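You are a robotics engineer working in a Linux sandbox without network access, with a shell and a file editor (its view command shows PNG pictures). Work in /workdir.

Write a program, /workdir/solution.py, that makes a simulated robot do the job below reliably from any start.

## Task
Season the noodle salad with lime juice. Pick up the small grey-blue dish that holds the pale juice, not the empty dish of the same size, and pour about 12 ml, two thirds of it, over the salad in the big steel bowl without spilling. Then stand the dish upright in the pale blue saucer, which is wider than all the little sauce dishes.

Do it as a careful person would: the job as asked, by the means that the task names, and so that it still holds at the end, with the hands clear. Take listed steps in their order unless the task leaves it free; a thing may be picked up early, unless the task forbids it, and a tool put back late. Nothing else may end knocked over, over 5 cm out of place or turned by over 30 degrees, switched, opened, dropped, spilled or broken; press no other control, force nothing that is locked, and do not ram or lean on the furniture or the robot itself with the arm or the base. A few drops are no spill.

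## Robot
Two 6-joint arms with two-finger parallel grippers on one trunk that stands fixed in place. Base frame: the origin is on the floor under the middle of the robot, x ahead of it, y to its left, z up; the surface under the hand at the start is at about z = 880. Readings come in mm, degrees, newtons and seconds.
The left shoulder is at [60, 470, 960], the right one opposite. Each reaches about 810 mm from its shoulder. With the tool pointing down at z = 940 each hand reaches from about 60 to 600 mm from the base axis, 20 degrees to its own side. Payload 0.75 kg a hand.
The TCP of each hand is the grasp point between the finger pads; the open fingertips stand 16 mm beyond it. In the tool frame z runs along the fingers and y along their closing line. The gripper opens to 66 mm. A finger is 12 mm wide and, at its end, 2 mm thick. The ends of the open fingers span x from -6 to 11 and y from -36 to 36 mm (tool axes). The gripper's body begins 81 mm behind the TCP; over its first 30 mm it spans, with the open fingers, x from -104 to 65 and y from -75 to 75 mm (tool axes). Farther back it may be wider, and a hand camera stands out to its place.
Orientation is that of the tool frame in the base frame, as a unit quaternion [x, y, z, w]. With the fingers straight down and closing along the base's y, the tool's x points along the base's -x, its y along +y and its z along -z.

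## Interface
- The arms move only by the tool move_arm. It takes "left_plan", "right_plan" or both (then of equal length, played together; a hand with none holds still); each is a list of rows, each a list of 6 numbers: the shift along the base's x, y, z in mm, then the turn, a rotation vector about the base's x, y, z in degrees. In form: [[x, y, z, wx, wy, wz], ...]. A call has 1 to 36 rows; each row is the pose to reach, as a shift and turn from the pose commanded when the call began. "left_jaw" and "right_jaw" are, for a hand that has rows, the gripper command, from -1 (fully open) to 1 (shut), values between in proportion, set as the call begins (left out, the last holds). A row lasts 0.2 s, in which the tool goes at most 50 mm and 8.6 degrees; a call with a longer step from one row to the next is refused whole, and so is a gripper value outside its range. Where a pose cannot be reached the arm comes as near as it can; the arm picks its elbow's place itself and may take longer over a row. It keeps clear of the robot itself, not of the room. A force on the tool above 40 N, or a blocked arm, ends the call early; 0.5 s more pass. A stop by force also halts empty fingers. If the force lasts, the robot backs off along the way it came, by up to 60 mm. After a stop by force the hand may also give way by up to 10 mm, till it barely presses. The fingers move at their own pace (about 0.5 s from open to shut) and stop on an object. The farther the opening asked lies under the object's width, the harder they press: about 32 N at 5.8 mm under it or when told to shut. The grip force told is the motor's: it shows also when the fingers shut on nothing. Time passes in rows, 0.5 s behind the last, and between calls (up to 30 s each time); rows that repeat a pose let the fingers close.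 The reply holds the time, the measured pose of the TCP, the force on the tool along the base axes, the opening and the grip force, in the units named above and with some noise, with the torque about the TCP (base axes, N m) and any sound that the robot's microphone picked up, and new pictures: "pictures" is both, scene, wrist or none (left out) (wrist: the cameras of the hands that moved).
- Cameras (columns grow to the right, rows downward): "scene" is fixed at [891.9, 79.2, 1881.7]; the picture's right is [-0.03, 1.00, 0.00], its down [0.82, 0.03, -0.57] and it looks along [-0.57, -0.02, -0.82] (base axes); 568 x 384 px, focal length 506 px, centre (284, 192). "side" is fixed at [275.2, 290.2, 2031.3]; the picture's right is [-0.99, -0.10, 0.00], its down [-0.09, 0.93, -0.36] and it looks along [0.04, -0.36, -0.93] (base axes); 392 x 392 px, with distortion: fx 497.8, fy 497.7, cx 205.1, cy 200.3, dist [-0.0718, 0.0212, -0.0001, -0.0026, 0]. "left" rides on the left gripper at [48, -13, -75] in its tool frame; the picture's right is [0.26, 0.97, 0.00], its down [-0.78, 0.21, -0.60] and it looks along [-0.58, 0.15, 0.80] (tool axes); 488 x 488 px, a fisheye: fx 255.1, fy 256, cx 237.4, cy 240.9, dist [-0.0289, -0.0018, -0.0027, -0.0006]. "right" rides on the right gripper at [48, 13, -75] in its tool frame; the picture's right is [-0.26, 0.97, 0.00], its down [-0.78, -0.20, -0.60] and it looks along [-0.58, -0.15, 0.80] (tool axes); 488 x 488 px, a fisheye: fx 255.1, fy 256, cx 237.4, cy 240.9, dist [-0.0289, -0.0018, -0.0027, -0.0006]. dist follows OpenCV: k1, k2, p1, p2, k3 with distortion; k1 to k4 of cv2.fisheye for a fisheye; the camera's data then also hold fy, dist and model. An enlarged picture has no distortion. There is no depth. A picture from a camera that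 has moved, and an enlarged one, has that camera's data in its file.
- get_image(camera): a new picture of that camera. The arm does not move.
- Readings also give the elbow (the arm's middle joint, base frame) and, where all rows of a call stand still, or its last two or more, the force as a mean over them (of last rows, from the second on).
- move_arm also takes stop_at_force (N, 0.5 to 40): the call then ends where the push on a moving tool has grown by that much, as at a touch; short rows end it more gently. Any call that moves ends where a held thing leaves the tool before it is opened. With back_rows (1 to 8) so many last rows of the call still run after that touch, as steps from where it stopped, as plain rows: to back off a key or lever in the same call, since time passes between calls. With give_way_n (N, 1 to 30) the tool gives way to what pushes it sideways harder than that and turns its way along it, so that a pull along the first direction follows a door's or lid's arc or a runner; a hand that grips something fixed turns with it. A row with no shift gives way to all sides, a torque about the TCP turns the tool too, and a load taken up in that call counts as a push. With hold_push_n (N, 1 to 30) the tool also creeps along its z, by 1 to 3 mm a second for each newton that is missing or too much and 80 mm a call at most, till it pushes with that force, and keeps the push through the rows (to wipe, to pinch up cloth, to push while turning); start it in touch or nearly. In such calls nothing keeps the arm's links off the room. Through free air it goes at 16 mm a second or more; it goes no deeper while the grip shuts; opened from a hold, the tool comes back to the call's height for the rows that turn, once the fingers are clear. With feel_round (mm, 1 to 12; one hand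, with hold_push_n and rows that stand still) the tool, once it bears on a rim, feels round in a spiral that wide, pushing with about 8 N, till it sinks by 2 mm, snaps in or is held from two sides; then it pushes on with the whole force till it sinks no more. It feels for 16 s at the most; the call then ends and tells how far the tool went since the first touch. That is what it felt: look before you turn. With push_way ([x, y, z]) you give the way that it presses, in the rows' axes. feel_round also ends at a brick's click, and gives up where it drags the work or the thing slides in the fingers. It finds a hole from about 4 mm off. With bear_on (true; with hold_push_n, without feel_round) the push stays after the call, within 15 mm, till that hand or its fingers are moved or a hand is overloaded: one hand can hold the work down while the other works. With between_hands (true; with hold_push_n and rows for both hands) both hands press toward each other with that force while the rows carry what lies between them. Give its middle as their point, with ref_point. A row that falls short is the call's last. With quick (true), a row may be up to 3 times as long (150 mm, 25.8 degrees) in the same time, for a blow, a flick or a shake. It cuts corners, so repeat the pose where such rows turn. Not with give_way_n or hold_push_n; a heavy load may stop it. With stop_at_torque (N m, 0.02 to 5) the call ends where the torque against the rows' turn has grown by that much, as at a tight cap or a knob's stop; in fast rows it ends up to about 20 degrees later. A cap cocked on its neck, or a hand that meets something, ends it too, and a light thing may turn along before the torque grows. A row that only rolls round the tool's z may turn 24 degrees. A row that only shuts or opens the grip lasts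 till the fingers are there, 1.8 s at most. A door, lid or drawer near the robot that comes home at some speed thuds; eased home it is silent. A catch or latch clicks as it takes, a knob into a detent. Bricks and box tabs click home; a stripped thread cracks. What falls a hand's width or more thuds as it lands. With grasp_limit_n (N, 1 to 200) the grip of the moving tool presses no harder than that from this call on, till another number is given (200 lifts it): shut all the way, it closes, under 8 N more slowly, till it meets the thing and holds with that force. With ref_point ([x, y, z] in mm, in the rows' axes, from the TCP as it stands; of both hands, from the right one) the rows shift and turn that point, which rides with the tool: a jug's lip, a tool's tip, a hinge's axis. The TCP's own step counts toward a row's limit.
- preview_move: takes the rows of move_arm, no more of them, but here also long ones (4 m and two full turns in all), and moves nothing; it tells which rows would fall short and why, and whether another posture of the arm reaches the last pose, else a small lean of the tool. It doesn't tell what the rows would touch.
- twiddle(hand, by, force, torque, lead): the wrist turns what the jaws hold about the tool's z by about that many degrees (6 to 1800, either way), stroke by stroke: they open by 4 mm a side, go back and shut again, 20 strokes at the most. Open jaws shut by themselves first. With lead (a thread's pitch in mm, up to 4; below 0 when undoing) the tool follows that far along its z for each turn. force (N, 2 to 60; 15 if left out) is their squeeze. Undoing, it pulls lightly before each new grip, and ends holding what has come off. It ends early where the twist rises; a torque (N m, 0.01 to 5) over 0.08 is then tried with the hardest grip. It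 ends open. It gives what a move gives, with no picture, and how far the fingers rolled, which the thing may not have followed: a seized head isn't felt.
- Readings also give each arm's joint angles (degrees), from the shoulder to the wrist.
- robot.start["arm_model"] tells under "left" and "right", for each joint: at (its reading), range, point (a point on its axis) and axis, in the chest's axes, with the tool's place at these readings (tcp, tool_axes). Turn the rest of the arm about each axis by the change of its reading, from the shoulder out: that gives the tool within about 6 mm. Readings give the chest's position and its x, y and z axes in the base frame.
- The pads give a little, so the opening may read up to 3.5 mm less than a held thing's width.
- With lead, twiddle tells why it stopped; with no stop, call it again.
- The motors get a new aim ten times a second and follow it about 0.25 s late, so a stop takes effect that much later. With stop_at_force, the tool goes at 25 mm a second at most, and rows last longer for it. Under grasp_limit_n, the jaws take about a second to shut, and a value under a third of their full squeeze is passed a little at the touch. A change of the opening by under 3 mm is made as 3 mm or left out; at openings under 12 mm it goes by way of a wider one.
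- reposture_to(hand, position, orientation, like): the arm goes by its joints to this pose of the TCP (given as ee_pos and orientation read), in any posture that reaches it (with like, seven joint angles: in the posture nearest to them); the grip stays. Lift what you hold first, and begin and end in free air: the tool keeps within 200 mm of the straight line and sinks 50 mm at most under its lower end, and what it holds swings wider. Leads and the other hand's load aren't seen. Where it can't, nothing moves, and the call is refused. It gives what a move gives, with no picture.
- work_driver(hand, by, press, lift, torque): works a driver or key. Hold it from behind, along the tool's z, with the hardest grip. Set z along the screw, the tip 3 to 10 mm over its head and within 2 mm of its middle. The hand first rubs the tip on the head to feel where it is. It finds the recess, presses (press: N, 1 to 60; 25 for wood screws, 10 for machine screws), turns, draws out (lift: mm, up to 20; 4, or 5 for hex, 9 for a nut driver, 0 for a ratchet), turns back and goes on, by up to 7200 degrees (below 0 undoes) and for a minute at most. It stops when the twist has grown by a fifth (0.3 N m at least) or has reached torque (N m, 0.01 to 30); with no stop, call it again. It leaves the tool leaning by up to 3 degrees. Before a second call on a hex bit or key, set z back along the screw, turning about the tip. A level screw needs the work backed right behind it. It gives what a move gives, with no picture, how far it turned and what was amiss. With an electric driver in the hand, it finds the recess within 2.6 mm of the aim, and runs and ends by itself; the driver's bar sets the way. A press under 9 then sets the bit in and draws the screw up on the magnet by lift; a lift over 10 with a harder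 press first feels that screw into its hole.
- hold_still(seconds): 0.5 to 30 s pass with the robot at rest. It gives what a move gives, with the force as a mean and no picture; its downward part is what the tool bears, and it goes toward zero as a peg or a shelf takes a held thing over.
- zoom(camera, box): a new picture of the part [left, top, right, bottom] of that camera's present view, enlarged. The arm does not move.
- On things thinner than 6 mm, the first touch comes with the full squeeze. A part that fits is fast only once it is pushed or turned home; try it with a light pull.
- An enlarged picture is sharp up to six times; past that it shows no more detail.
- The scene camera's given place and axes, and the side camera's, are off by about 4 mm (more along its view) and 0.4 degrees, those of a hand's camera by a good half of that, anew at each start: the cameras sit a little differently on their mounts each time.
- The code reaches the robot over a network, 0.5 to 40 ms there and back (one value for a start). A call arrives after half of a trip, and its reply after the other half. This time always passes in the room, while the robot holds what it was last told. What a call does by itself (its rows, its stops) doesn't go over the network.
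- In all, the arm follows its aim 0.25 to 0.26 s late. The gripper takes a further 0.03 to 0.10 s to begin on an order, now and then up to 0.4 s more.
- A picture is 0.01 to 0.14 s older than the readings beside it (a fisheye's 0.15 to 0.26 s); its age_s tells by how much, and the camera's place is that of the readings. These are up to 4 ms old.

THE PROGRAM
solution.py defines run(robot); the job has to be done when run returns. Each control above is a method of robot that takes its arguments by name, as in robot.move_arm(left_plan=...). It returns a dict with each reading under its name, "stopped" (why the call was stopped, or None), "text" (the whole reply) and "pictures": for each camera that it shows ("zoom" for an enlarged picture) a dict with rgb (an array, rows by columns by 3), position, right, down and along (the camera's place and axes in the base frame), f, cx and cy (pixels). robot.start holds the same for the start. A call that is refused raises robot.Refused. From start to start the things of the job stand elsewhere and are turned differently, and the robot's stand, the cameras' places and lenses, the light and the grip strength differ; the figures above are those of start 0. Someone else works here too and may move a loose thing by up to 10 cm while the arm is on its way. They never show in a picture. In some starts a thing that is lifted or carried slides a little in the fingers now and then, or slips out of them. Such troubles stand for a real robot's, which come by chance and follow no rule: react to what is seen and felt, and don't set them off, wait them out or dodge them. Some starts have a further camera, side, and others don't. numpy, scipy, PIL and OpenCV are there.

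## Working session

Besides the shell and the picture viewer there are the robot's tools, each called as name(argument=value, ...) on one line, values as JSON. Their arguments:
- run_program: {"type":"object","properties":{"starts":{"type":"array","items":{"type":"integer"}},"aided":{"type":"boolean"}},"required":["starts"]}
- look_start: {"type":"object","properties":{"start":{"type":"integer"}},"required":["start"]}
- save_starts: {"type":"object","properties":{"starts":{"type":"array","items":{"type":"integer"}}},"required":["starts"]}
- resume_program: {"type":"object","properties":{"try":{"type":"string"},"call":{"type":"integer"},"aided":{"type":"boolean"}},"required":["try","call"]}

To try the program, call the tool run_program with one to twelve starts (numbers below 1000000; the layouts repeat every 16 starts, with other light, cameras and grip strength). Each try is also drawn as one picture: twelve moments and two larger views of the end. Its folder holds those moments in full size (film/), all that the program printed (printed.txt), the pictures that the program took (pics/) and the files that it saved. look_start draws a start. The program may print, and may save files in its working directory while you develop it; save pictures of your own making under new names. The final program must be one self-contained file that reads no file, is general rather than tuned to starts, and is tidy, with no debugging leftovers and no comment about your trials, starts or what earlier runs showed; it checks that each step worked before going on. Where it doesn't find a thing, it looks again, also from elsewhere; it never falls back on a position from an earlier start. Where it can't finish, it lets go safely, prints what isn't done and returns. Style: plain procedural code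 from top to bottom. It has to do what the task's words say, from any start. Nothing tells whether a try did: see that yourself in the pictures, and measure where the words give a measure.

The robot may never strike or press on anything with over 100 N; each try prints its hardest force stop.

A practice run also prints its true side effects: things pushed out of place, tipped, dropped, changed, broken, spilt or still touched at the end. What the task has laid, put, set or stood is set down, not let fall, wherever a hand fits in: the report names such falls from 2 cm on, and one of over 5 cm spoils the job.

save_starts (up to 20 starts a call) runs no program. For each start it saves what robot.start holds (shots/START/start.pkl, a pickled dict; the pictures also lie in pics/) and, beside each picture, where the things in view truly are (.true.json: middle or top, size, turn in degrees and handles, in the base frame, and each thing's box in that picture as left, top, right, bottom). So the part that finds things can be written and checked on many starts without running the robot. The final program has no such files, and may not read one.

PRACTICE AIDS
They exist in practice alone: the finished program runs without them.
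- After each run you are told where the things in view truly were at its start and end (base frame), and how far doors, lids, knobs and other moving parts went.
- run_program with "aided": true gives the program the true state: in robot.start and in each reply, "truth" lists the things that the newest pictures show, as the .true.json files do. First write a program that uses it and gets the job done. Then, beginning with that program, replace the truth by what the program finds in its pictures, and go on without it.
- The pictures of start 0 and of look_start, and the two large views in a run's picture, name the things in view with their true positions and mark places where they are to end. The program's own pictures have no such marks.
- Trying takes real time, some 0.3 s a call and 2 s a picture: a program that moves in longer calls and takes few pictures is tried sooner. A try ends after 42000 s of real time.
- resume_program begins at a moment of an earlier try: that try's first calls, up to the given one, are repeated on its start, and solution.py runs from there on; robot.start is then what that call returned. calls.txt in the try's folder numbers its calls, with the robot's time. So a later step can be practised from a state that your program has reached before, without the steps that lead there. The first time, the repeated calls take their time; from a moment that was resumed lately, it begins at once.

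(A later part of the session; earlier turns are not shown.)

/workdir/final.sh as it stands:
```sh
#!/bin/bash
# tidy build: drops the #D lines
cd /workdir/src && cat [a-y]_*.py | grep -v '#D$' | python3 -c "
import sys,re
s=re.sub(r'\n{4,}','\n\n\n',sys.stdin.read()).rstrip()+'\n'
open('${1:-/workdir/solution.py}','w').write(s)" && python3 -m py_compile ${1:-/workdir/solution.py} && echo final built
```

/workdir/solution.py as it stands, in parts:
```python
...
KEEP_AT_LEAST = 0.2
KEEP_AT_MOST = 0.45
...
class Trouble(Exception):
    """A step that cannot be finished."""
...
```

```bash
cd /workdir && cat src/h_job.py
```

```text
# ---------------------------------------------------------------- holding the dish

def pinch_pose(centre, side, back=0.0):
    """The tool pose with the fingers astride the dish's wall on one side, drawn back along them."""
    lean = np.radians(WALL_LEAN)
    z, y = -np.cos(lean) * UP - np.sin(lean) * side, np.sin(lean) * UP - np.cos(lean) * side
    R = Rot.from_matrix(np.c_[np.cross(y, z), y, z])
    return centre + (DISH["radius"] - 0.4) * side + R.apply([-FINGER_X, 1.5, PINCH_DEPTH - TIP[2] - back]), R


def carry_pose(arm, centre, side):
    """The tool pose that holds the dish upright with its rim's middle at centre, pinched on that side."""
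    held, axis = arm["dish"]
    R = frame(UP, side) * frame(axis, TO_WALL).inv()
    return centre - R.apply(held), R


def held_centre(arm):
    p, R = hand(arm)
    return p + R.apply(arm["dish"][0])


def pinched_wall(centre, axis):
    """The point of the rim between the fingers, in tool axes."""
    return centre + DISH["radius"] * level(TO_WALL, axis)


def pinch_prior(centre, axis):
    """How far a place of the dish in the hand is from one that the shut fingers allow."""
    x, y, z = pinched_wall(centre, axis)
    return np.array([x - FINGER_X, y + 1.5, z - 1.5, axis[0], axis[1] - HELD_AXIS[1]]) / [0.5, 0.2, 8, 0.015, 0.005]


def feel_hold(arm):
    """Notice by the fingers' opening if the dish has left them."""
    if arm["dish"] and (arm["now"]["right_grip_width"] < 1 or "left the tool" in str(arm["now"]["stopped"])):
        arm["dish"] = None
        raise Setback("the dish slipped out of the fingers")


def pinch_depth(centre, axis):
    """How far the fingertips reach down the dish's wall."""
    return TIP[2] - pinched_wall(centre, axis)[2]


def check_hold(arm):
    """Measure how the dish sits in the fingers; return the picture, a close-up in tool axes, and the fit's share."""
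    feel_hold(arm)
    cam = look(arm)
    near = in_tool(arm, close_up(arm, cam, held_centre(arm), 44))
    (centre, axis), width = arm["dish"], arm["now"]["right_grip_width"]
    # The fingers close a little further as the dish slides towards their tips.
    expected = pinch_depth(centre, axis) + 12 * (width - arm["width"])
    fits = [fit_rim(near, DISH, centre + [0, 0, slide], axis, (5, 3, 1.5, 0.8), pinch_prior, 0.4)
            for slide in (0, 6, 12, -6)]
    centre, axis, share = max(fits, key=lambda fit: fit[2] - 0.01 * abs(pinch_depth(*fit[:2]) - expected))
    keep("note", f"  {caller()} C {centre.round(1)} n {axis.round(3)} q {share:.2f} depth {pinch_depth(centre, axis):.1f} w {width}")  #D
    if share > 0.45:
        arm["dish"], arm["width"] = (centre, axis), width
    return cam, near, share


def insist_on_hold(arm, depth):
    """Ask for a fresh grip if the dish has slid towards the fingertips, the less readily the more there were."""
    check_hold(arm)
    if pinch_depth(*arm["dish"]) < depth - 0.6 * arm["regrips"] and arm["regrips"] < REGRIPS - 2:
        raise Setback("the dish slid in the fingers")


def travel(arm, p, R, **options):
    """A move through free air, gentle enough for the juice."""
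    done = move(arm, p, R, **{"speed": 100 if arm["dish"] else 200, "spin": 22 if arm["dish"] else 35, **options})
    feel_hold(arm)
    if not done:
        raise Setback(f"the arm was stopped: {arm['now']['stopped']}")


def lower_dish(arm, centre, side):
    """Lower the dish its last few millimetres till its rim's middle is at centre."""
    for gap in (6, 3, 0, -2):
        sag = arm["sag"]
        travel(arm, *carry_pose(arm, centre + gap * UP, side), speed=12)
        keep("note", f"  down {gap} at {(held_centre(arm) - centre).round(1)}")  #D
        if (held_centre(arm) - centre)[2] < 1.2:
            break
    arm["sag"] = sag


def let_go(arm):
    """Open the fingers a little and draw them straight out."""
    set_jaws(arm, 13, 6, grasp_limit_n=5)
    arm["dish"] = None
    p, R = hand(arm)
    move(arm, p + R.apply([0, 0, -25]), R, speed=25)
    move(arm, p + R.apply([0, 0, -80]), R, speed=80, right_jaw=1 - 22 / 33)


def rise(arm):
    """Go straight up till the hand, and the dish if it is held, are clear of everything on the counter."""
    if arm["dish"]:
        centre, side = held_centre(arm), level(hand(arm)[1].apply(level(TO_WALL, arm["dish"][1])))
        if centre[2] < COUNTER + 140:
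            travel(arm, *carry_pose(arm, np.r_[centre[:2], COUNTER + 155], side), speed=50)
    else:
        p, R = hand(arm)
        if p[2] < COUNTER + 140:
            move(arm, np.r_[p[:2], COUNTER + 155], R, speed=80)


def free_hand(arm):
    """Stand the dish back where it was picked up if it is still held, and take the hand clear."""
    if arm["dish"]:
        centre, side, skew = arm["home"]
        if np.linalg.norm((held_centre(arm) - centre)[:2]) > 30:
            rise(arm)
            arm["skew"] = skew
            travel(arm, *carry_pose(arm, centre + 125 * UP, side))
            check_hold(arm)
        for gap in (35, 14):
            if held_centre(arm)[2] > centre[2] + gap:
                travel(arm, *carry_pose(arm, centre + gap * UP, side), speed=2 * gap)
                check_hold(arm)
        lower_dish(arm, centre, side)
        let_go(arm)
    else:
        set_jaws(arm, 22, grasp_limit_n=5)
    rise(arm)


# ---------------------------------------------------------------- picking up

def find_bowl(arm):
    """Roughly where the bowl stands, by the fixed cameras or else from the wrist."""
    places = sightings(arm, arm["overview"], BOWL)
    return places[0] if places else seek(arm, BOWL, "salad bowl", lambda place, attempt: (place + 170 * UP, DOWN))


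def calibrate_camera(arm, bowl):
    """Hold the open fingers over bare counter beside the bowl and calibrate the wrist camera by them."""
    for shift in ([20, -235], [-40, -250], [-30, -190], [60, -280]):
        place = np.r_[bowl[:2] + shift, COUNTER + 150]
        if reachable(arm, place, DOWN) and move(arm, place, DOWN, 200, 35, right_jaw=-1):
            if calibrate(arm, look(arm)):
                return


def pinch_side(arm, dish, bowl):
    """The side of the dish to pinch: away from the bowl, as nearly as the arm can."""
    sides = [turn(UP, swing).apply(level(dish - bowl)) for swing in (0, -30, 30, -60, 60)]
    for side in sides:
        if all(reachable(arm, *pinch_pose(dish, side, back)) for back in (0, 150)):
            return side
    return sides[0]


def reach_dish(arm, dish, side):
    """Bring the open fingers astride the wall, measuring on the way; return where the dish stands."""
    for back, leeway in ((70, 35), (28, 14)):
        travel(arm, *pinch_pose(dish, side, back), speed=80)
        seen = locate(arm, DISH, dish)
        if seen is None or np.linalg.norm(seen - dish) > leeway:
            raise Setback("the dish is no longer where it was seen")
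        dish = seen
    settle(arm, *pinch_pose(dish, side, 18), 1.5, speed=25)
    for _ in range(3):
        travel(arm, *pinch_pose(dish, side), speed=15)
        if hand(arm)[0][2] < pinch_pose(dish, side)[0][2] + 0.6:
            break
    near = close_up(arm, look(arm), dish, 44)
    seen, _, share = fit_rim(near, DISH, dish, UP, (5, 3, 1.5, 0.8), lambda c, n: np.r_[n[:2] / 0.01, (c - dish) / 10])
    keep("note", f"  open {(seen - dish).round(1)} q {share:.2f} wall {pinched_wall(hand(arm)[1].inv().apply(seen - hand(arm)[0]), HELD_AXIS).round(1)}")  #D
    if share < 0.5 or np.linalg.norm(seen - dish) > 5:
        travel(arm, *pinch_pose(dish, side, 30), speed=25)
        raise Setback("the fingers are not astride the dish's wall")
    return seen


def pick_up(arm, bowl):
    def view(place, attempt):
        return pinch_pose(place, turn(UP, -35 * attempt).apply(pinch_side(arm, place, bowl)), 150)

    set_jaws(arm, 22, 1)
    dish = seek(arm, DISH, "dish of lime juice", view)
    side = pinch_side(arm, dish, bowl)
    dish = reach_dish(arm, dish, side)
    arm["full"], arm["home"] = arm["full"] or arm["juice"], (dish, side, arm["skew"])
    for force in GRIP:
        arm["width"] = set_jaws(arm, 0, 8 if force == GRIP[0] else 3, grasp_limit_n=force)
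    wall = np.array([FINGER_X, -1.5, TIP[2] - PINCH_DEPTH])
    arm["dish"] = wall - DISH["radius"] * level(TO_WALL, HELD_AXIS), HELD_AXIS
    if check_hold(arm)[2] < 0.45 or arm["now"]["right_grip_width"] > 5:
        let_go(arm)
        raise Setback("the fingers did not shut on the dish's wall")
    for height, speed in ((15, 15), (125, 60)):
        travel(arm, *carry_pose(arm, dish + height * UP, side), speed=speed)
        insist_on_hold(arm, DEPTH_AT_LIFT)


# ---------------------------------------------------------------- pouring

def pour_pose(arm, bowl, short, tilt, lift):
    """The tool pose that tips the dish low over the salad, short of the bowl's middle, and its lip in tool axes."""
    side = level(arm["shoulder"] - bowl)
    way = np.cross(UP, side)
    foot = DISH["height"] * np.cos(np.radians(tilt)) - 10 * np.sin(np.radians(tilt))
    lip = bowl + short * side - 10 * way + (foot - POUR_DEPTH + lift) * UP
    p, R = carry_pose(arm, lip - DISH["radius"] * way, side)
    tipping = turn(np.cross(UP, way), tilt)
    return lip + tipping.apply(p - lip), tipping * R, R.inv().apply(lip - p)


def shortfall(arm, bowl, stages):
    """How far short of the bowl's middle the dish must stay for the arm to reach these tilts and lifts."""
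    return next((short for short in range(30, 200, 10)
                 if all(reachable(arm, *pour_pose(arm, bowl, short, *stage)[:2]) for stage in stages)), 200)


def over_bowl(arm, bowl, attempt=0):
    """The tool pose that holds the dish upright above the bowl's rim, farther back at each attempt."""
    return pour_pose(arm, bowl, max(shortfall(arm, bowl, [(0, 70)]), 70) + 35 * attempt, 0, 70)[:2]


def tip_dish(arm, bowl, short, tilt, lift, spin, hold):
    """Tip the dish about its lip; return the bowl's new place (None if it is not made out) and a close-up."""
    p, R, lip = pour_pose(arm, bowl, short, tilt, lift)
    travel(arm, p, R, speed=40, spin=spin, point=lip, hold=hold)
    cam, near, _ = check_hold(arm)
    reaches = (10, 6, 3, 2, 1.2) if lift else (6, 3, 2, 1.2)
    centre, axis, share = fit_rim(mask_held(arm, cam), BOWL, bowl, UP, reaches)
    keep("note", f"  bowl {centre.round(1)} tilt {angle(axis, UP):.1f} q {share:.2f}")  #D
    if share < 0.3 or angle(axis, UP) > 5.5 or np.linalg.norm(centre - bowl) > 18:
        return None, near
    trust = 0.5 if tilt else 1.0
    return bowl + trust * (level_by(arm, centre, axis, trust) - bowl), near


def enter_bowl(arm):
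    """Lower the upright dish into the bowl; return the bowl's place and how far short of its middle the dish is."""
    for _ in range(3):
        bowl = seek(arm, BOWL, "salad bowl", lambda place, attempt: over_bowl(arm, place, attempt))
        insist_on_hold(arm, DEPTH_AT_BOWL)
        short = shortfall(arm, bowl, [(0, 25), (13, 0), (38, 0)])
        if short > 75:
            raise Trouble("the salad is out of the arm's reach")
        bowl = tip_dish(arm, bowl, short, 0, 25, 6, 3)[0]
        if bowl is not None:
            return bowl, short
        rise(arm)
    raise Trouble("the bowl's rim could not be made out for the pour")


def tip_up_to(arm, bowl, short, top, enough):
    """Tip the dish in ever smaller steps, to an angle or till the share of juice seen in it is down to enough.

    Then right it and lift it out; return the tilt it came to and that share, or None if it was not made out.
    """
    asked, lift, spin = 12, 5, 6
    for _ in range(9):
        seen, near = tip_dish(arm, bowl, short, asked, lift, spin, 3 if asked < 20 else 10)
        bowl = bowl if seen is None else seen
        up = hand(arm)[1].inv().apply(UP)
        tilt, (volume, contrast) = angle(arm["dish"][1], up), measure_juice(near, *arm["dish"], up)
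        left = volume / (TIPPED_READING * arm["full"]) if tilt > 21 and contrast > 0.09 else 1.0
        keep("note", f"  POUR asked {asked:.1f} tilt {tilt:.1f} tv {volume:.1f} k {contrast:.2f} left {left:.2f}")  #D
        if tilt > top - 1.2 or left < enough:
            break
        to_go = min(top - tilt, (left - enough) / SHARE_PER_DEGREE + 2)
        asked, lift, spin = min(tilt + np.clip(0.55 * to_go, 3, 7), top), 0, 3.5
    tip_dish(arm, bowl, short, 0, 20, 12, 2)
    travel(arm, *over_bowl(arm, bowl), speed=60)
    return tilt, left if left < 1 else None


def share_left(arm):
    """The share of the juice in the upright dish, as the median of three looks; None if it does not come to rest."""
    volumes = []
    for _ in range(7):
        arm["now"] = arm["robot"].hold_still(seconds=0.7)
        near = check_hold(arm)[1]
        if not churns(near, *arm["dish"]):
            volumes.append(measure_juice(near, *arm["dish"], hand(arm)[1].inv().apply(UP))[0])
        if len(volumes) == 3:
            break
    keep("note", f"  LEFT {np.round(volumes, 1)} of {arm['full']:.1f} at {angle(hand(arm)[1].apply(arm['dish'][1]), UP):.1f} looks {_ + 1}")  #D
    return np.median(volumes) / arm["full"] if volumes else None


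def pour(arm):
    """Tip the dish to where it keeps a good third, measure what is left, and pour on if that is too much."""
    top = tilt_for(KEEP * arm["full"])
    for enough in (KEEP, KEEP - 0.04, KEEP - 0.08):
        tilt, tipped = tip_up_to(arm, *enter_bowl(arm), top, enough)
        readings = [share for share in (tipped, share_left(arm)) if share is not None]
        if not readings:
            raise Trouble("the juice left in the dish could not be made out")
        left = np.mean(readings)
        if left < KEEP_AT_MOST:
            break
        top = min(tilt + max(0.85 * (left - KEEP) / SHARE_PER_DEGREE, 2.2), top + 4)
    arm["poured"] = True
    if KEEP_AT_LEAST < left < KEEP_AT_MOST:
        print(f"Poured about {1 - left:.0%} of the juice over the salad.")
    else:
        print(f"Not done as asked: {1 - left:.0%} of the juice seem to be poured, not two thirds.")


# ---------------------------------------------------------------- standing the dish in the saucer

def refit_saucer(arm, saucer):
    """The saucer's place in a close-up from where the hand now is, or None."""
    near = close_up(arm, check_hold(arm)[0], saucer, 62)
    centre, _, share = fit_rim(mask_held(arm, near), SAUCER, saucer, UP, (5, 3, 1.5, 0.8),
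                               lambda c, n: np.r_[n[:2] / 0.01, (c - saucer) / [10, 10, 2]])
    keep("note", f"  refit {(centre - saucer).round(1)} q {share:.2f}")  #D
    return centre if share > 0.5 and np.linalg.norm(centre - saucer) < 9 else None


def over_saucer(arm, saucer, height, aside):
    """The tool pose that holds the dish above the saucer's rim, and aside so that the camera sees past it."""
    side = level(arm["shoulder"] - saucer)
    return carry_pose(arm, saucer + height * UP + aside * np.cross(UP, side), side)


def reach_saucer(arm):
    """Bring the dish just over the saucer, measuring on the way; return the saucer's place, or None if it is gone."""
    saucer = seek(arm, SAUCER, "saucer", lambda place, attempt: over_saucer(arm, place, 135, 60 + 30 * attempt))
    check_hold(arm)
    travel(arm, *over_saucer(arm, saucer, 65, 40), speed=70)
    check_hold(arm)
    saucer = locate(arm, SAUCER, saucer)
    for gap in (28, 14):
        if saucer is not None:
            arm["last seen"]["saucer"] = saucer
            travel(arm, *over_saucer(arm, saucer, REST + gap, 0), speed=1.2 * gap)
            saucer = refit_saucer(arm, saucer)
    return saucer


def stands_in(arm, saucer):
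    """Whether the dish is seen upright in the saucer."""
    near = close_up(arm, look(arm), saucer, 62)
    if near is None:
        return False
    saucer, up, _ = fit_rim(near, SAUCER, saucer, UP, (8, 5, 3, 1.5, 0.8))
    rest = saucer + REST * up
    for start in [rest, *rest + 9 * spokes(up)[::20]]:
        centre, axis, share = fit_rim(near, DISH, start, up, (5, 3, 1.5, 0.8), shine=0.4)
        off = centre - rest
        if share > 0.5 and angle(axis, up) < 8 and abs(off @ up) < 4 and np.linalg.norm(off) < 17:
            keep("note", f"  END {off.round(1)} tilt {angle(axis, up):.1f} q {share:.2f} juice {np.round(measure_juice(near, centre, axis, up), 3).tolist()} of {arm['full']:.1f}")  #D
            return True
    return False


def lower_into_saucer(arm):
    for _ in range(3):
        saucer = reach_saucer(arm)
        if saucer is not None:
            side = level(arm["shoulder"] - saucer)
            lower_dish(arm, saucer + REST * UP - 1.5 * side, side)
            return
        rise(arm)
    raise Trouble("the saucer could not be made out under the dish")


def stand_in_saucer(arm):
    """Set the dish down in the saucer and look whether it stands there, also if it left the fingers early."""
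    try:
        lower_into_saucer(arm)
    except Setback:
        if arm["dish"] or "saucer" not in arm["last seen"]:
            raise
    let_go(arm)
    saucer = arm["last seen"]["saucer"]
    arm["last seen"]["dish of lime juice"] = saucer + REST * UP
    seen_from_near = stands_in(arm, saucer)
    rise(arm)
    if not (stands_in(arm, saucer) or seen_from_near):
        raise Setback("the dish is not seen upright in the saucer")


# ---------------------------------------------------------------- the job

def recover(arm):
    """Free the hand, whatever comes in between."""
    for _ in range(2):
        try:
            return free_hand(arm)
        except (Trouble, arm["robot"].Refused):
            continue


def job(robot, arm):
    pictures = robot.start["pictures"]
    arm["overview"] = [placed(arm, pictures[name], name) for name in ("scene", "side") if name in pictures]
    bowl = find_bowl(arm)
    calibrate_camera(arm, bowl)
    while True:
        try:
            pick_up(arm, bowl)
            if not arm["poured"]:
                pour(arm)
            stand_in_saucer(arm)
            close_up(arm, arm["overview"][-1], bowl, 220)  #D
            print("The dish stands in the saucer.")
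            return
        except Setback as why:
            keep("note", f"  ! {why}")  #D
            if arm["regrips"] == REGRIPS:
                raise
            arm["regrips"] += 1
            recover(arm)


def run(robot):
    keep("start", robot.start)  #D
    arm = new_arm(robot)
    try:
        job(robot, arm)
    except (Trouble, ValueError, robot.Refused) as why:
        recover(arm)
        pouring = "" if arm["poured"] else "pouring the juice and "
        print(f"Not done: {pouring}standing the dish in the saucer ({why}).")
    finally:  #D
        pickle.dump(LOG, open('log.pkl', 'wb'))  #D
```

```bash
cd /workdir && cat src/a_head.py src/b_geo.py src/c_motion.py src/d_cam.py
```

```text
"""Pour two thirds of the lime juice over the salad and stand the dish in the saucer.

Lengths are in mm, angles in degrees, volumes in ml. The right arm does the job. Its readings
are some degrees off, so each thing is measured with the wrist camera just before it is needed.
"""
import cv2
import numpy as np
from scipy.ndimage import gaussian_filter, map_coordinates, maximum_filter
from scipy.optimize import least_squares
from scipy.spatial.transform import Rotation as Rot
import pickle  #D

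UP = np.array([0.0, 0.0, 1.0])
DOWN = Rot.from_quat([0, 1, 0, 0])
COUNTER = 880.0
ROUND = np.linspace(0, 2 * np.pi, 120, endpoint=False)

# Rims: radius of the lip's middle, its half thickness, its height, and the wall's lean.
DISH = {"radius": 31.8, "lip": 1.4, "height": 25.7, "flare": 28}
SAUCER = {"radius": 45.6, "lip": 1.4, "height": 20.0, "flare": 45}
BOWL = {"radius": 137.0, "lip": 2.0, "height": 96.0, "flare": 40}

# The dish's inner face: depth under the rim at each radius.
INSIDE_RADIUS = [0, 19, 21.2, 23.1, 26.7, 30.2]
INSIDE_DEPTH = [19.6, 19.4, 18.4, 15.4, 7.7, 0]

# Front inner corner of an open fingertip and the middle line of the fingers, in tool axes.
TIP = np.array([7.5, 33.1, 16.0])
FINGER_X = 2.5

# The pinch on the dish's wall: its lean and depth, the forces it shuts by, and the depths needed to go on.
WALL_LEAN = 25
PINCH_DEPTH = 17.2
TO_WALL = np.array([0.0, -1.0, 0.0])
HELD_AXIS = np.array([0.0, 0.44, -0.898])
GRIP = (3, 7, 15, 200)
DEPTH_AT_LIFT = 15.5
DEPTH_AT_BOWL = 11.5
REGRIPS = 8

# How far the foot of the pouring dish is under the bowl's rim, and how high the juice stands over its lip.
POUR_DEPTH = 27
MENISCUS = 1.6

# The share of the juice that runs out for each degree of tilt, and the part of its volume a tipped pool reads as.
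SHARE_PER_DEGREE = 0.034
TIPPED_READING = 0.6

# Shares of the juice to stay in the dish.
KEEP = 0.38
KEEP_AT_LEAST = 0.2
KEEP_AT_MOST = 0.45

# Height of the dish's rim over the saucer's when it stands in it, and places to look from.
REST = 9.7
LOOKOUTS = [(330, -280), (330, -80), (400, 100), (520, -120), (520, -300)]

# Where the six joints stand in the readings, and the angle each trails its aim by.
JOINTS = [0, 1, 3, 4, 5, 6]
FRICTION = np.array([0.15, 0.85, 0.35, 0.2, 0.25, 0.2])
LOG = []  #D
TAGS = dict(tip_dish='tip', share_left='left', insist_on_hold='insist', free_hand='back', pick_up='shut', refit_saucer='down', reach_saucer='way', stands_in='free', locate='loc', locate_bowl='loc', reach_dish='open', calibrate_camera='cal', job='end_bowl')  #D
def caller():  #D
    import inspect  #D
    return next((TAGS[f.function] for f in inspect.stack(0) if f.function in TAGS), 'look')  #D


def keep(tag, data):  #D
    LOG.append((tag, data))  #D
    return data  #D
#D
#D
class Trouble(Exception):
    """A step that cannot be finished."""


class Setback(Trouble):
    """A step that failed, but can be tried again with a fresh grip."""


# ---------------------------------------------------------------- geometry

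def unit(v):
    v = np.asarray(v, float)
    return v / np.linalg.norm(v, axis=-1, keepdims=True)


def level(v, up=UP):
    """The direction of v within the plane square to up."""
    return unit(v - up * (v @ up))


def angle(a, b):
    return np.degrees(np.arccos(np.clip(unit(a) @ unit(b), -1, 1)))


def turn(axis, degrees):
    return Rot.from_rotvec(unit(axis) * np.radians(degrees))


def frame(up, ahead):
    ahead = level(ahead, up)
    return Rot.from_matrix(np.c_[ahead, np.cross(up, ahead), up])


def across(n):
    """Two unit vectors square to n and to each other."""
    u = unit(np.cross(n, np.eye(3)[np.argmin(np.abs(n[:2]))]))
    return u, np.cross(n, u)


def spokes(n):
    u, v = across(n)
    return np.cos(ROUND)[:, None] * u + np.sin(ROUND)[:, None] * v


def pose(reading):
    return np.array(reading["right_ee_pos"], float), Rot.from_quat(reading["right_orientation"])


def pose_gap(p, R, p0, R0):
    return np.r_[p - p0, np.degrees((R * R0.inv()).as_rotvec())]


# ---------------------------------------------------------------- motion

def forward(model, q):
    """Tool position, orientation and Jacobian (per degree) at joint angles q."""
    spin, shift, axes = np.eye(3), np.zeros(3), []
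    for reading, j in zip(q, JOINTS):
        axis, point = unit(model["axis"][j]), np.array(model["point"][j], float)
        axes.append((spin @ axis, spin @ point + shift))
        step = cv2.Rodrigues(axis * np.radians(reading - model["at"][j]))[0]
        spin, shift = spin @ step, spin @ (point - step @ point) + shift
    tcp = spin @ model["tcp"] + shift
    a, o = np.array(axes).transpose(1, 0, 2)
    jacobian = np.hstack([np.radians(np.cross(a, tcp - o)), a]).T
    return tcp + model["chest"], Rot.from_matrix(spin @ np.array(model["tool_axes"]).T), jacobian


def inverse(model, p, R, q):
    """Joint angles near q for a tool pose, and whether they reach it."""
    for _ in range(40):
        p0, R0, jacobian = forward(model, q)
        gap = pose_gap(p, R, p0, R0)
        if np.abs(gap).max() < 0.01:
            break
        step = np.linalg.solve(jacobian.T @ jacobian + 0.003 * np.eye(6), jacobian.T @ gap)
        q = q + step / max(1, np.abs(step).max() / 15)
    low, high = np.array(model["range"])[JOINTS].T
    return q, np.abs(gap).max() < 0.5 and bool(np.all((q > low + 3) & (q < high - 3)))


def joints(arm):
    readings = np.array(arm["now"]["right_joint angles"], float)[JOINTS]
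    return inverse(arm["model"], *pose(arm["now"]), readings)[0]


def new_arm(robot):
    start = robot.start
    model = dict(start["arm_model"]["right"], chest=np.array(start["chest position"], float))
    return {"robot": robot, "model": model, "now": start, "aim": pose(start), "sag": np.zeros(6),
            "shoulder": model["chest"] + model["point"][1], "camera_shift": np.zeros(3),
            "skew": Rot.identity(), "dish": None, "width": None, "home": None, "juice": None, "full": None,
            "poured": False, "regrips": 0, "last seen": {}}


def hand(arm):
    """The tool's pose, with its orientation corrected by what was last seen to stand level."""
    p, R = pose(arm["now"])
    return p, arm["skew"] * R


def reachable(arm, p, R):
    """Whether a pose is within reach, with some room to spare."""
    return all(inverse(arm["model"], p + extra * unit(p - arm["shoulder"]), arm["skew"].inv() * R, joints(arm))[1]
               for extra in (0, 25))


def follow(arm, path, hold, **options):
    """Run through tool poses, one a row, leading each joint by its friction and its sag."""
    model = arm["model"]
    q = first = mark = joints(arm)
    lead = inverse(model, *arm["aim"], q)[0] - q
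    rows, way = [], np.zeros(6)
    for p, R in path + path[-1:] * hold:
        q, reached = inverse(model, p, R, q)
        if not reached:
            raise Setback("a pose is out of the arm's reach")
        moved = np.abs(q - mark) > 0.06
        way, mark = np.where(moved, np.sign(q - mark), way), np.where(moved, q, mark)
        wanted = np.where(way != 0, arm["sag"] + way * FRICTION, lead)
        lead = lead + np.clip(wanted - lead, -0.7 * FRICTION, 0.7 * FRICTION)
        rows.append(pose_gap(*forward(model, q + lead)[:2], *arm["aim"]))
    arm["now"] = arm["robot"].move_arm(right_plan=np.array(rows).tolist(), **options)
    if arm["now"]["stopped"]:
        arm["aim"] = pose(arm["now"])
        return
    arm["aim"] = forward(model, q + lead)[:2]
    real = joints(arm)
    lag = q + lead - real
    sag = np.where(way * (real - first) > 0.15, 0.2 * arm["sag"] + 0.8 * (lag - way * FRICTION), arm["sag"])
    arm["sag"] = np.clip(np.clip(sag, lag - FRICTION, lag + FRICTION), -3, 3)
    keep("trace", (q, real - first, way, lag, real - q))  #D


def move(arm, p, R, speed=150, spin=30, point=np.zeros(3), hold=2, **options):
    """Ease to a pose, the given tool point going straight; speeds are peaks. False if stopped."""
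    (p0, R0), R = pose(arm["now"]), arm["skew"].inv() * R
    swing = (R * R0.inv()).as_rotvec()
    begin, end = p0 + R0.apply(point), p + R.apply(point)
    seconds = 1.6 * max(np.linalg.norm(end - begin) / speed, np.degrees(np.linalg.norm(swing)) / spin)
    rows = max(3, int(np.ceil(seconds / 0.2)))
    parts = int(np.ceil(rows / (36 - hold)))
    rows = int(np.ceil(rows / parts))
    ease = 0.5 - 0.5 * np.cos(np.pi * np.arange(1, rows + 1) / rows)
    for part in range(parts):
        path = []
        for s in (part + ease) / parts:
            Rs = Rot.from_rotvec(swing * s) * R0
            path.append((begin + s * (end - begin) - Rs.apply(point), Rs))
        follow(arm, path, hold, **options)
        if arm["now"]["stopped"]:
            break
    r = arm["now"]  #D
    keep("note", f"t {r['time_s']} move {np.round(p, 1)} err {np.round(pose_gap(*pose(r), p, R), 1)} F {r['right_ft_force']} w {r['right_grip_width']} {r['stopped'] or ''}")  #D
    return not arm["now"]["stopped"]


def settle(arm, p, R, within, **options):
    """Move to a pose and correct until the reading is near it. False if stopped."""
    for _ in range(4):
        if not move(arm, p, R, **options):
            return False
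        if np.linalg.norm(pose(arm["now"])[0] - p) < within:
            break
    return True


def set_jaws(arm, opening, rows=3, **options):
    """Ask for an opening of the fingers with the arm at rest, and return the opening read."""
    arm["now"] = arm["robot"].move_arm(right_plan=[[0] * 6] * rows, right_jaw=1 - opening / 33, **options)
    if arm["now"]["stopped"]:
        arm["aim"] = pose(arm["now"])
    r = arm["now"]  #D
    keep("note", f"t {r['time_s']} jaws {opening} {options} w {r['right_grip_width']} f {r['right_grip_force']} p {r['right_ee_pos']} {r['stopped'] or ''}")  #D
    return arm["now"]["right_grip_width"]


# ---------------------------------------------------------------- cameras

def project(cam, points):
    local = (np.atleast_2d(points) - cam["position"]) @ np.array([cam["right"], cam["down"], cam["along"]]).T
    x, y, z = local.T
    if cam.get("model") == "fisheye":
        r = np.hypot(x, y) + 1e-9
        t = np.arctan2(r, z)
        gain = t * np.polyval([*cam["dist"][::-1], 1], t * t) / r
        x, y = x * gain, y * gain
    else:
        x, y = x / np.maximum(z, 1), y / np.maximum(z, 1)
        if cam.get("dist") is not None:
            k1, k2, p1, p2, k3 = cam["dist"]
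            r2 = np.minimum(x * x + y * y, 1.5)
            gain = np.polyval([k3, k2, k1, 1], r2)
            x, y = (x * gain + 2 * p1 * x * y + p2 * (r2 + 2 * x * x),
                    y * gain + 2 * p2 * x * y + p1 * (r2 + 2 * y * y))
    return np.c_[cam["cx"] + cam["f"] * x, cam["cy"] + cam.get("fy", cam["f"]) * y]


def sample(image, uv):
    return map_coordinates(image, [uv[..., 1], uv[..., 0]], order=1, mode="nearest")


def placed(arm, cam, name):
    """A picture's data, with the wrist camera's place corrected."""
    cam = dict(cam, name=name, position=np.array(cam["position"], float))
    if name == "right":
        p, R = hand(arm)
        cam["position"] = p + arm["skew"].apply(cam["position"] - p) + R.apply(arm["camera_shift"])
        cam.update({key: arm["skew"].apply(cam[key]) for key in ("right", "down", "along")})
    return cam


def look(arm, name="right"):
    reply = arm["robot"].get_image(camera=name)
    keep(caller(), dict(placed(arm, reply["pictures"][name], name), state=arm["now"], skew=arm["skew"], dish=arm["dish"], truth=reply.get("truth")))  #D
    return placed(arm, reply["pictures"][name], name)


def close_up(arm, cam, centre, radius):
    """An enlarged picture round a point of the camera's present view, or None if it is out of view."""
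    height, width = cam["rgb"].shape[:2]
    uv = project(cam, centre + radius * spokes(unit(centre - cam["position"])))
    middle, half = (uv.min(0) + uv.max(0)) / 2, np.ptp(uv, axis=0).max() / 2
    box = np.clip(np.r_[middle - half, middle + half], 0, [width, height] * 2).round().astype(int)
    if min(box[2:] - box[:2]) < max(half, 8):
        return None
    reply = arm["robot"].zoom(camera=cam["name"], box=box.tolist())
    keep((caller() + "_z").replace("bowl_z", "bowl"), dict(placed(arm, reply["pictures"]["zoom"], cam["name"]), state=arm["now"], skew=arm["skew"], dish=arm["dish"], truth=reply.get("truth")))  #D
    return placed(arm, reply["pictures"]["zoom"], cam["name"])


def in_tool(arm, cam):
    """The same picture with its camera given in tool axes."""
    p, R = hand(arm)
    axes = {key: R.inv().apply(cam[key]) for key in ("right", "down", "along")}
    return dict(cam, position=R.inv().apply(cam["position"] - p), **axes)


def find_tip(cam, side):
    """Where the front inner corner of an open finger appears on the plane of the tips, and how well."""
    grain = 0.2
    x, y = np.meshgrid(np.arange(-18, 18, grain) + TIP[0], side * (np.arange(-16, 16, grain) + TIP[1]),
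                       indexing="ij")
    uv = project(cam, np.c_[x.ravel(), y.ravel(), np.full(x.size, TIP[2])]).reshape(*x.shape, 2)
    patch = sample(cam["rgb"].max(2).astype(np.float32), uv)
    dark, light = np.percentile(patch, [10, 70])
    patch = np.clip((patch - dark) / max(light - dark, 30), 0.2, 0.6)
    a, b = np.meshgrid(np.arange(-30, 16) * grain, np.arange(-15, 31) * grain, indexing="ij")
    corner = 1 - ((b >= 0) & (a <= -0.25 * np.maximum(b - 2, 0))).astype(np.float32)
    match = cv2.matchTemplate(patch.astype(np.float32), corner, cv2.TM_CCOEFF_NORMED)
    i, j = np.unravel_index(match.argmax(), match.shape)
    return np.array([x[i + 30, j + 15] + grain / 2, y[i + 30, j + 15] - side * grain / 2, TIP[2]]), match[i, j]


def calibrate(arm, cam):
    """Correct the wrist camera's place by the open fingertips. False if they don't stand out."""
    cam = in_tool(arm, cam)
    (a, score_a), (b, score_b) = find_tip(cam, -1), find_tip(cam, 1)
    shift = TIP * [1, 0, 1] - 2 * TIP[1] / (b[1] - a[1]) * ((a + b) / 2 - cam["position"]) - cam["position"]
    keep("note", f"calibrate {shift.round(1)} {score_a:.2f} {score_b:.2f} {a[0] - b[0]:.1f}")  #D
    if min(score_a, score_b) < 0.9 or abs(a[0] - b[0]) > 2 or np.linalg.norm(shift) > 14:
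        return False
    arm["camera_shift"] = arm["camera_shift"] + shift
    return True
```

```bash
cd /workdir && cat src/e_fit.py src/f_juice.py src/g_find.py; ls runs; ls runs/023 runs/024 | head -50
```

```text
# ---------------------------------------------------------------- rims

def tints(cam):
    """Log colour ratios of a picture, and masks of its vivid parts and of what is too dark to use."""
    if "tints" not in cam:
        rgb = cv2.GaussianBlur(cam["rgb"].astype(np.float32), (0, 0), 1.0)
        red, green, blue = np.log(rgb + 6).transpose(2, 0, 1)
        bright = rgb.max(2)
        dark = (bright < 0.36 * np.percentile(bright, 85)).astype(np.uint8)
        dark[:2] = dark[-2:] = dark[:, :2] = dark[:, -2:] = 1
        cam["tints"] = {"blue": blue - red, "green": green - blue, "light": green,
                        "tomato": (red - green > 0.5).astype(np.float32),
                        "juice": ((green - blue > 0.15) & (np.abs(green - red) < 0.1)).astype(np.float32),
                        "leaf": ((green - blue > 0.5) & (green > red)).astype(np.float32),
                        "dark": cv2.dilate(dark, np.ones((5, 5))).astype(np.float32)}
    return cam["tints"]


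def spot(cam, shape, middle, span):
    """Places round middle where a rim of this shape is bluer than the counter, the likeliest first."""
    grain = shape["radius"] / 16
    steps = np.arange(-span - 22 * grain, span + 22 * grain, grain)
    x, y = np.meshgrid(middle[0] + steps, middle[1] + steps, indexing="ij")
    plane = np.dstack([x, y, np.full(x.shape, middle[2])])
    uv = project(cam, plane.reshape(-1, 3)).reshape(*x.shape, 2)
    blue, tomato, leaf, dark = (sample(tints(cam)[name], uv) for name in ("blue", "tomato", "leaf", "dark"))
    plain = np.maximum(dark, tomato) < 0.1
    if not plain.any():
        return []
    blue = np.maximum(blue, np.median(blue[plain]))
    score = np.zeros(x.shape)
    for spoke in spokes(UP)[::3, :2]:
        inner, outer = (tuple(-np.round(spoke * r).astype(int)) for r in (14.5, 19))
        usable = np.maximum(np.roll(dark, inner, (0, 1)), np.roll(dark, outer, (0, 1))) < 0.1
        fall = np.roll(blue, inner, (0, 1)) - np.roll(blue, outer, (0, 1))
        score += np.tanh(fall / 0.1) * usable / 40
    tomato, leaf = cv2.blur(tomato, (19, 19)), cv2.blur(leaf, (19, 19))
    score += np.minimum(8 * np.minimum(tomato, leaf), 0.6) if shape is BOWL else -3 * (tomato + leaf)
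    score[np.maximum(np.abs(x - middle[0]), np.abs(y - middle[1])) > span] = 0
    peaks = (score == maximum_filter(score, 25)) & (score > 0.3)
    return list(plane[peaks][np.argsort(-score[peaks])])


def seek_edges(cam, points, reach, margin, shine):
    """Round a rim, the nearest edges where blue ends or brightness jumps: pixels, normals, px per mm, strength."""
    uv = project(cam, points)
    along = np.roll(uv, -1, 0) - np.roll(uv, 1, 0)
    normal = unit(np.c_[along[:, 1], -along[:, 0]])
    normal *= np.sign(np.sum((uv - uv.mean(0)) * normal))
    side = unit(np.cross(points - cam["position"], np.roll(points, -1, 0) - np.roll(points, 1, 0)))
    scale = np.abs(np.sum((project(cam, points + side) - uv) * normal, 1)) + 1e-6
    step = max(reach / 24, 0.25 / np.median(scale))
    offsets = np.arange(-32, 33) * step
    grid = uv[:, None] + ((offsets + margin) * scale[:, None])[..., None] * normal[:, None]
    blue, green, light = (7.5 * gaussian_filter(sample(tints(cam)[name], grid), (0.7, 3), (0, 1),
                                                mode=("wrap", "nearest")) for name in ("blue", "green", "light"))
    edge = np.maximum(-blue, 0) + shine * (np.maximum(-light, 0.5 * light) + 4 * np.maximum(-green, 0))
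    edge[sample(tints(cam)["dark"], grid) > 0.1] = 0
    if shine:
        edge[sample(tints(cam)["juice"], grid - (1.2 * scale[:, None] * normal)[:, None]) > 0.5] = 0
    best = np.clip((np.minimum(edge, 0.2 + 0.02 * edge) * np.exp(-0.5 * (offsets / reach) ** 2)).argmax(1), 1, 63)
    rows = np.arange(len(points))
    before, peak, after = edge[rows, best - 1], edge[rows, best], edge[rows, best + 1]
    fine = np.clip(0.5 * (before - after) / np.minimum(before - 2 * peak + after, -1e-9), -1, 1)
    found = uv + ((offsets[best] + fine * step) * scale)[:, None] * normal
    return found, normal, scale, np.where((before > 0) & (after > 0), peak, 0)


def misses(cam, points, edges):
    found, normal, scale, _ = edges
    return np.sum((project(cam, points) - found) * normal, 1) / scale


def fit_rim(cam, shape, centre, axis, reaches, prior=None, shine=0.0):
    """Fit a vessel's rim to a picture: centre, axis, and the share of the rim in view that agrees."""
    (u, v), ring = across(axis), spokes(axis)

    def rim(x):
        n = unit(axis + np.radians(x[3]) * u + np.radians(x[4]) * v)
        return x[:3] + shape["radius"] * unit(ring - np.outer(ring @ n, n)), n

    def costs(x):
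        points, n = rim(x)
        known = prior(x[:3], n) if prior else np.r_[0.3 * x[3:], 0.02 * (x[:3] - centre)]
        return np.r_[np.sqrt(trust) * misses(cam, points, edges) / spread, known]

    x = np.r_[centre, 0.0, 0.0]
    for reach in reaches:
        points, n = rim(x)
        edges = seek_edges(cam, points, reach, shape["lip"], shine)
        sight = cam["position"] - points
        clear = np.sum(sight * ring, 1) < np.tan(np.radians(shape["flare"])) * (sight @ n)
        seen = sample(tints(cam)["dark"], project(cam, points)) < 0.1
        weight = np.clip(edges[3] / 0.06, 0, 1) * np.where(clear, 1, 0.15) * seen
        spread = max(reach / 6, 0.15)
        for slack in (3, 1, 1):
            trust = weight / (1 + (misses(cam, rim(x)[0], edges) / (slack * spread)) ** 2)
            x = least_squares(costs, x, max_nfev=4).x
    points, n = rim(x)
    agree = (np.abs(misses(cam, points, edges)) < 2.5 * spread) & (edges[3] > 0.02)
    return x[:3], n, np.sum(agree & clear & seen) / max(np.sum(clear & seen), 45)


# ---------------------------------------------------------------- juice

def dish_inside(centre, axis):
    """An even grid of points on the dish's inner face, and the area each covers seen along the axis."""
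    grain = 0.35
    x, y = np.meshgrid(*[np.arange(-31, 31, grain)] * 2)
    within = np.hypot(x, y) < INSIDE_RADIUS[-1]
    x, y = x[within], y[within]
    u, v = across(axis)
    depth = np.interp(np.hypot(x, y), INSIDE_RADIUS, INSIDE_DEPTH)
    return centre + np.outer(x, u) + np.outer(y, v) - np.outer(depth, axis), grain ** 2


def volume_under(surface, centre, axis, up):
    points, area = dish_inside(centre, axis)
    return np.maximum(surface - points @ up, 0).sum() * area / (axis @ up) / 1000


def measure_juice(cam, centre, axis, up):
    """The volume under the juice's edge on the dish's inner face, and how clearly that edge shows."""
    points = dish_inside(centre, axis)[0]
    sight = cam["position"] - points
    at_rim = points + sight * (((centre - points) @ axis) / (sight @ axis))[:, None]
    uv = project(cam, points)
    seen = np.linalg.norm(at_rim - centre, axis=1) < INSIDE_RADIUS[-1] - 1
    seen &= sample(tints(cam)["dark"], uv) < 0.1
    if seen.sum() < 2000:
        return 0.0, 0.0
    heights, green = points[seen] @ up, sample(tints(cam)["green"], uv[seen])
    marks = np.arange(*np.percentile(heights, [2, 98]), 0.1)
    near = np.exp(-0.5 * ((heights - marks[:, None]) / 0.9) ** 2)
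    below, above = near * (heights < marks[:, None]), near * (heights >= marks[:, None])
    step = below @ green / (below.sum(1) + 10) - above @ green / (above.sum(1) + 10)
    surface = marks[step.argmax()]
    return volume_under(surface, centre, axis, up), step.max()


def churns(cam, centre, axis):
    """Whether the juice is in motion: it is then cloudy, and hides the dish's floor."""
    points = dish_inside(centre, axis)[0]
    uv, depth = project(cam, points), (centre - points) @ axis
    green, seen = sample(tints(cam)["green"], uv), sample(tints(cam)["dark"], uv) < 0.1
    floor, wall = green[seen & (depth > 16)], green[seen & (depth < 8)]
    return floor.size > 0 and wall.size > 0 and np.percentile(floor, 70) - np.median(wall) > 0.12


def tilt_for(volume):
    """The tilt at which the dish keeps this much juice."""
    tilts = np.arange(50, 14, -2)
    kept = [volume_under(MENISCUS - INSIDE_RADIUS[-1] * np.sin(np.radians(tilt)), np.zeros(3),
                         turn([0, 1, 0], tilt).apply(UP), UP) for tilt in tilts]
    return np.interp(volume, kept, tilts)


# ---------------------------------------------------------------- finding things

def mask_held(arm, cam):
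    """Mark the held dish in a wrist picture as a part not to be used."""
    if arm["dish"]:
        (centre, axis), (p, R) = arm["dish"], hand(arm)
        outline = np.r_[centre + 35 * spokes(axis), centre - DISH["height"] * axis + 25 * spokes(axis)]
        hull = cv2.convexHull(project(cam, p + R.apply(outline)).round().astype(np.int32))
        cv2.fillConvexPoly(tints(cam)["dark"], hull, 1.0)
    return cam


def level_by(arm, centre, axis, trust=1.0):
    """Turn the hand's frame about the tool so that a standing vessel is upright, and return its centre."""
    righting = Rot.align_vectors([UP], [axis])[0]
    p = hand(arm)[0]
    arm["skew"] = Rot.from_rotvec(trust * righting.as_rotvec()) * arm["skew"]
    return p + righting.apply(centre - p)


def best_of(fits):
    return max(fits, key=lambda fit: fit[2])


def plausible(fit, guess, least):
    centre, axis, share = fit
    keep("note", f"  coarse {centre.round(1)} tilt {angle(axis, UP):.1f} q {share:.2f}")  #D
    return share > least and angle(axis, UP) < 12 and abs(centre[2] - guess[2]) < 32


def shows_salad(cam, rim):
    """Whether both tomato and leaves are seen on the floor of a bowl with its rim there."""
    floor = project(cam, rim - 55 * UP + np.vstack([radius * spokes(UP) for radius in range(40, 110, 10)]))
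    return min(sample(tints(cam)[name], floor).mean() for name in ("tomato", "leaf")) > 0.004


def locate_bowl(arm, guess):
    """The middle of the bowl's rim near guess, by the wrist camera, or None."""
    def merit(fit):
        return fit[2] - 0.02 * angle(fit[1], UP) - 0.003 * abs(fit[0][2] - guess[2])

    cam, fits = mask_held(arm, look(arm)), []
    shifts = [[x, y, 0] for x in range(-105, 106, 35) for y in range(-105, 106, 35)]
    for shift in sorted(shifts, key=np.linalg.norm):
        fit = fit_rim(cam, BOWL, guess + shift, UP, (20, 14, 10, 6, 3, 2))
        if plausible(fit, guess, 0.42) and shows_salad(cam, fit[0]):
            fits.append(fit)
            if merit(fit) > 0.6:
                break
    return level_by(arm, *max(fits, key=merit)[:2]) if fits else None


def locate(arm, shape, guess):
    """The middle of a standing vessel's rim near guess, by the wrist camera, or None. A dish must hold juice."""
    if shape is BOWL:
        return locate_bowl(arm, guess)
    cam = mask_held(arm, look(arm))
    for start in spot(cam, shape, guess, 130)[:3] + [guess]:
        fit = best_of(fit_rim(cam, shape, start, UP, reaches) for reaches in ((6, 4, 3, 2), (12, 8, 5, 3, 2)))
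        near = close_up(arm, cam, fit[0], 1.3 * shape["radius"]) if plausible(fit, guess, 0.67) else None
        if near is None:
            continue
        centre, axis, share = fit_rim(mask_held(arm, near), shape, *fit[:2], (3, 1.5, 0.8))
        keep("note", f"  fine {centre.round(1)} tilt {angle(axis, UP):.1f} q {share:.2f}")  #D
        if shape is DISH:
            arm["juice"], contrast = measure_juice(near, centre, axis, axis)
            keep("note", f"  juice {arm['juice']:.1f} {contrast:.3f}")  #D
        if share > 0.6 and (shape is not DISH or contrast > 0.018):
            return level_by(arm, centre, axis)
    return None


def sightings(arm, cams, shape):
    """Likely places of a vessel within the arm's range, the best of each picture first."""
    middle = np.array([450, -100, COUNTER + shape["height"]])
    ranked = [(rank, place) for cam in cams for rank, place in enumerate(
        c for c in spot(cam, shape, middle, 420) if np.linalg.norm(c - arm["shoulder"]) < 700 + shape["radius"])]
    return [place for rank, place in sorted(ranked, key=lambda pair: pair[0]) if rank < 2]


def look_round(arm):
    return [look(arm, cam["name"]) for cam in arm["overview"]]


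def seek(arm, shape, name, view):
    """Find a vessel: go to view(place, attempt) for each likely place till the wrist camera confirms it."""
    tried = []
    places = [arm["last seen"][name]] if name in arm["last seen"] else sightings(arm, arm["overview"], shape)[:1]
    for lookout in [None] + LOOKOUTS:
        if lookout:
            places = sightings(arm, look_round(arm), shape) + [np.r_[lookout, COUNTER + shape["height"]]]
        for place in places:
            attempt = sum(np.linalg.norm(place - other) < 60 for other in tried)
            tried.append(place)
            spot_pose = view(place, attempt) if attempt < 2 else None
            if spot_pose and reachable(arm, *spot_pose):
                travel(arm, *spot_pose)
                found = locate(arm, shape, place)
                if found is not None:
                    arm["last seen"][name] = found
                    return found
    raise Trouble(f"the {name} was not found")


002_start0
003_start0
004_start0
005_start0
006_start0
007_start0
007_start1
007_start10
007_start13
007_start2
007_start27
007_start28
007_start6
008_start0
008_start2
008_start3
008_start5
009_start5
010_start0
010_start1
010_start3
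011_start11
011_start4
011_start5
011_start7
011_start8
011_start9
012_start0
012_start11
012_start5
012_start9
013_start11
013_start2
013_start5
013_start8
014_start16
014_start19
014_start20
014_start22
014_start32
014_start35
014_start36
014_start38
015_start17
015_start20
015_start21
015_start23
015_start24
015_start25
015_start26
015_start29
015_start30
015_start31
015_start35
015_start44
016_start11
016_start17
016_start27
016_start29
016_start33
016_start35
016_start45
016_start51
017_start52
017_start54
017_start56
017_start58
017_start60
017_start62
018_start64
018_start65
018_start66
018_start68
018_start70
018_start72
018_start74
018_start76
019_start81
019_start82
019_start83
019_start87
019_start91
019_start92
020_start81
020_start82
020_start83
020_start85
020_start88
020_start91
021_start100
021_start101
021_start102
021_start103
021_start104
021_start105
021_start106
021_start107
021_start108
021_start109
021_start113
021_start114
022_start115
022_start116
022_start117
022_start118
022_start119
022_start120
022_start121
022_start122
022_start123
022_start124
022_start125
022_start126
023_start127
023_start128
023_start129
023_start130
023_start131
023_start132
023_start133
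023_start134
023_start135
023_start136
023_start137
023_start138
024_start139
024_start140
024_start141
024_start142
024_start143
024_start144
024_start145
024_start146
024_start147
024_start148
024_start149
024_start150ls: cannot access 'runs/023': No such file or directory
ls: cannot access 'runs/024': No such file or directory
```

```bash
cd /workdir && python3 - <<'E'
p='src/h_job.py'
s=open(p).read()
old='''        if not readings:
            raise Trouble("the juice left in the dish could not be made out")
        left = np.mean(readings)
        if left < KEEP_AT_MOST:
            break
'''
new='''        left = np.mean(readings) if readings else None
        if left is None or left < KEEP_AT_MOST:
            break
'''
assert old in s
s=s.replace(old,new)
old='''    if KEEP_AT_LEAST < left < KEEP_AT_MOST:
        print(f"Poured'''
new='''    if left is None:
        print("Not checked: the dish was tipped over the salad, but the juice left in it could not be made out.")
    elif KEEP_AT_LEAST < left < KEEP_AT_MOST:
        print(f"Poured'''
assert old in s
s=s.replace(old,new)
open(p,'w').write(s)
E
./final.sh && diff dev/final_023.py solution.py; grep -nE 'keep\(|pickle|truth|#D|LOG|caller|open\(' solution.py; awk 'length>120' solution.py; python3 -m pyflakes solution.py 2>&1 | head; wc -l solution.py; cp solution.py dev/final_025.py; ls runs/023_start131 runs/022_start118
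```

```text
final built
828c828
<     Then right it and lift it out; return the tilt it came to and that share.
---
>     Then right it and lift it out; return the tilt it came to and that share, or None if it was not made out.
843c843
<     return tilt, left
---
>     return tilt, left if left < 1 else None
864,866c864,866
<         left = share_left(arm)
<         left = min(tipped, KEEP) if left is None else left
<         if left < KEEP_AT_MOST:
---
>         readings = [share for share in (tipped, share_left(arm)) if share is not None]
>         left = np.mean(readings) if readings else None
>         if left is None or left < KEEP_AT_MOST:
870c870,872
<     if KEEP_AT_LEAST < left < KEEP_AT_MOST:
---
>     if left is None:
>         print("Not checked: the dish was tipped over the salad, but the juice left in it could not be made out.")
>     elif KEEP_AT_LEAST < left < KEEP_AT_MOST:
python3.13: No module named pyflakes
989 solution.py
runs/022_start118:
calls.txt
film.png
printed.txt
solution.py

runs/023_start131:
calls.txt
film.png
printed.txt
solution.py
```

```bash
cd /workdir && python3 - <<'E'
import ast,builtins,symtable
src=open('solution.py').read()
top=symtable.symtable(src,'s','exec')
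defined={s.get_name() for s in top.get_symbols() if s.is_assigned() or s.is_imported() or s.is_namespace()}
used=set()
def walk(t):
    for s in t.get_symbols():
        if s.is_referenced() and (s.is_global() or t is top): used.add(s.get_name())
    for c in t.get_children(): walk(c)
walk(top)
print('undefined',used-defined-set(dir(builtins)))
print('unused',defined-used)
E
df -h /workdir | tail -1
```

```text
undefined set()
unused {'run'}
/dev/vda        252G  2.3G   79G   3% /
```

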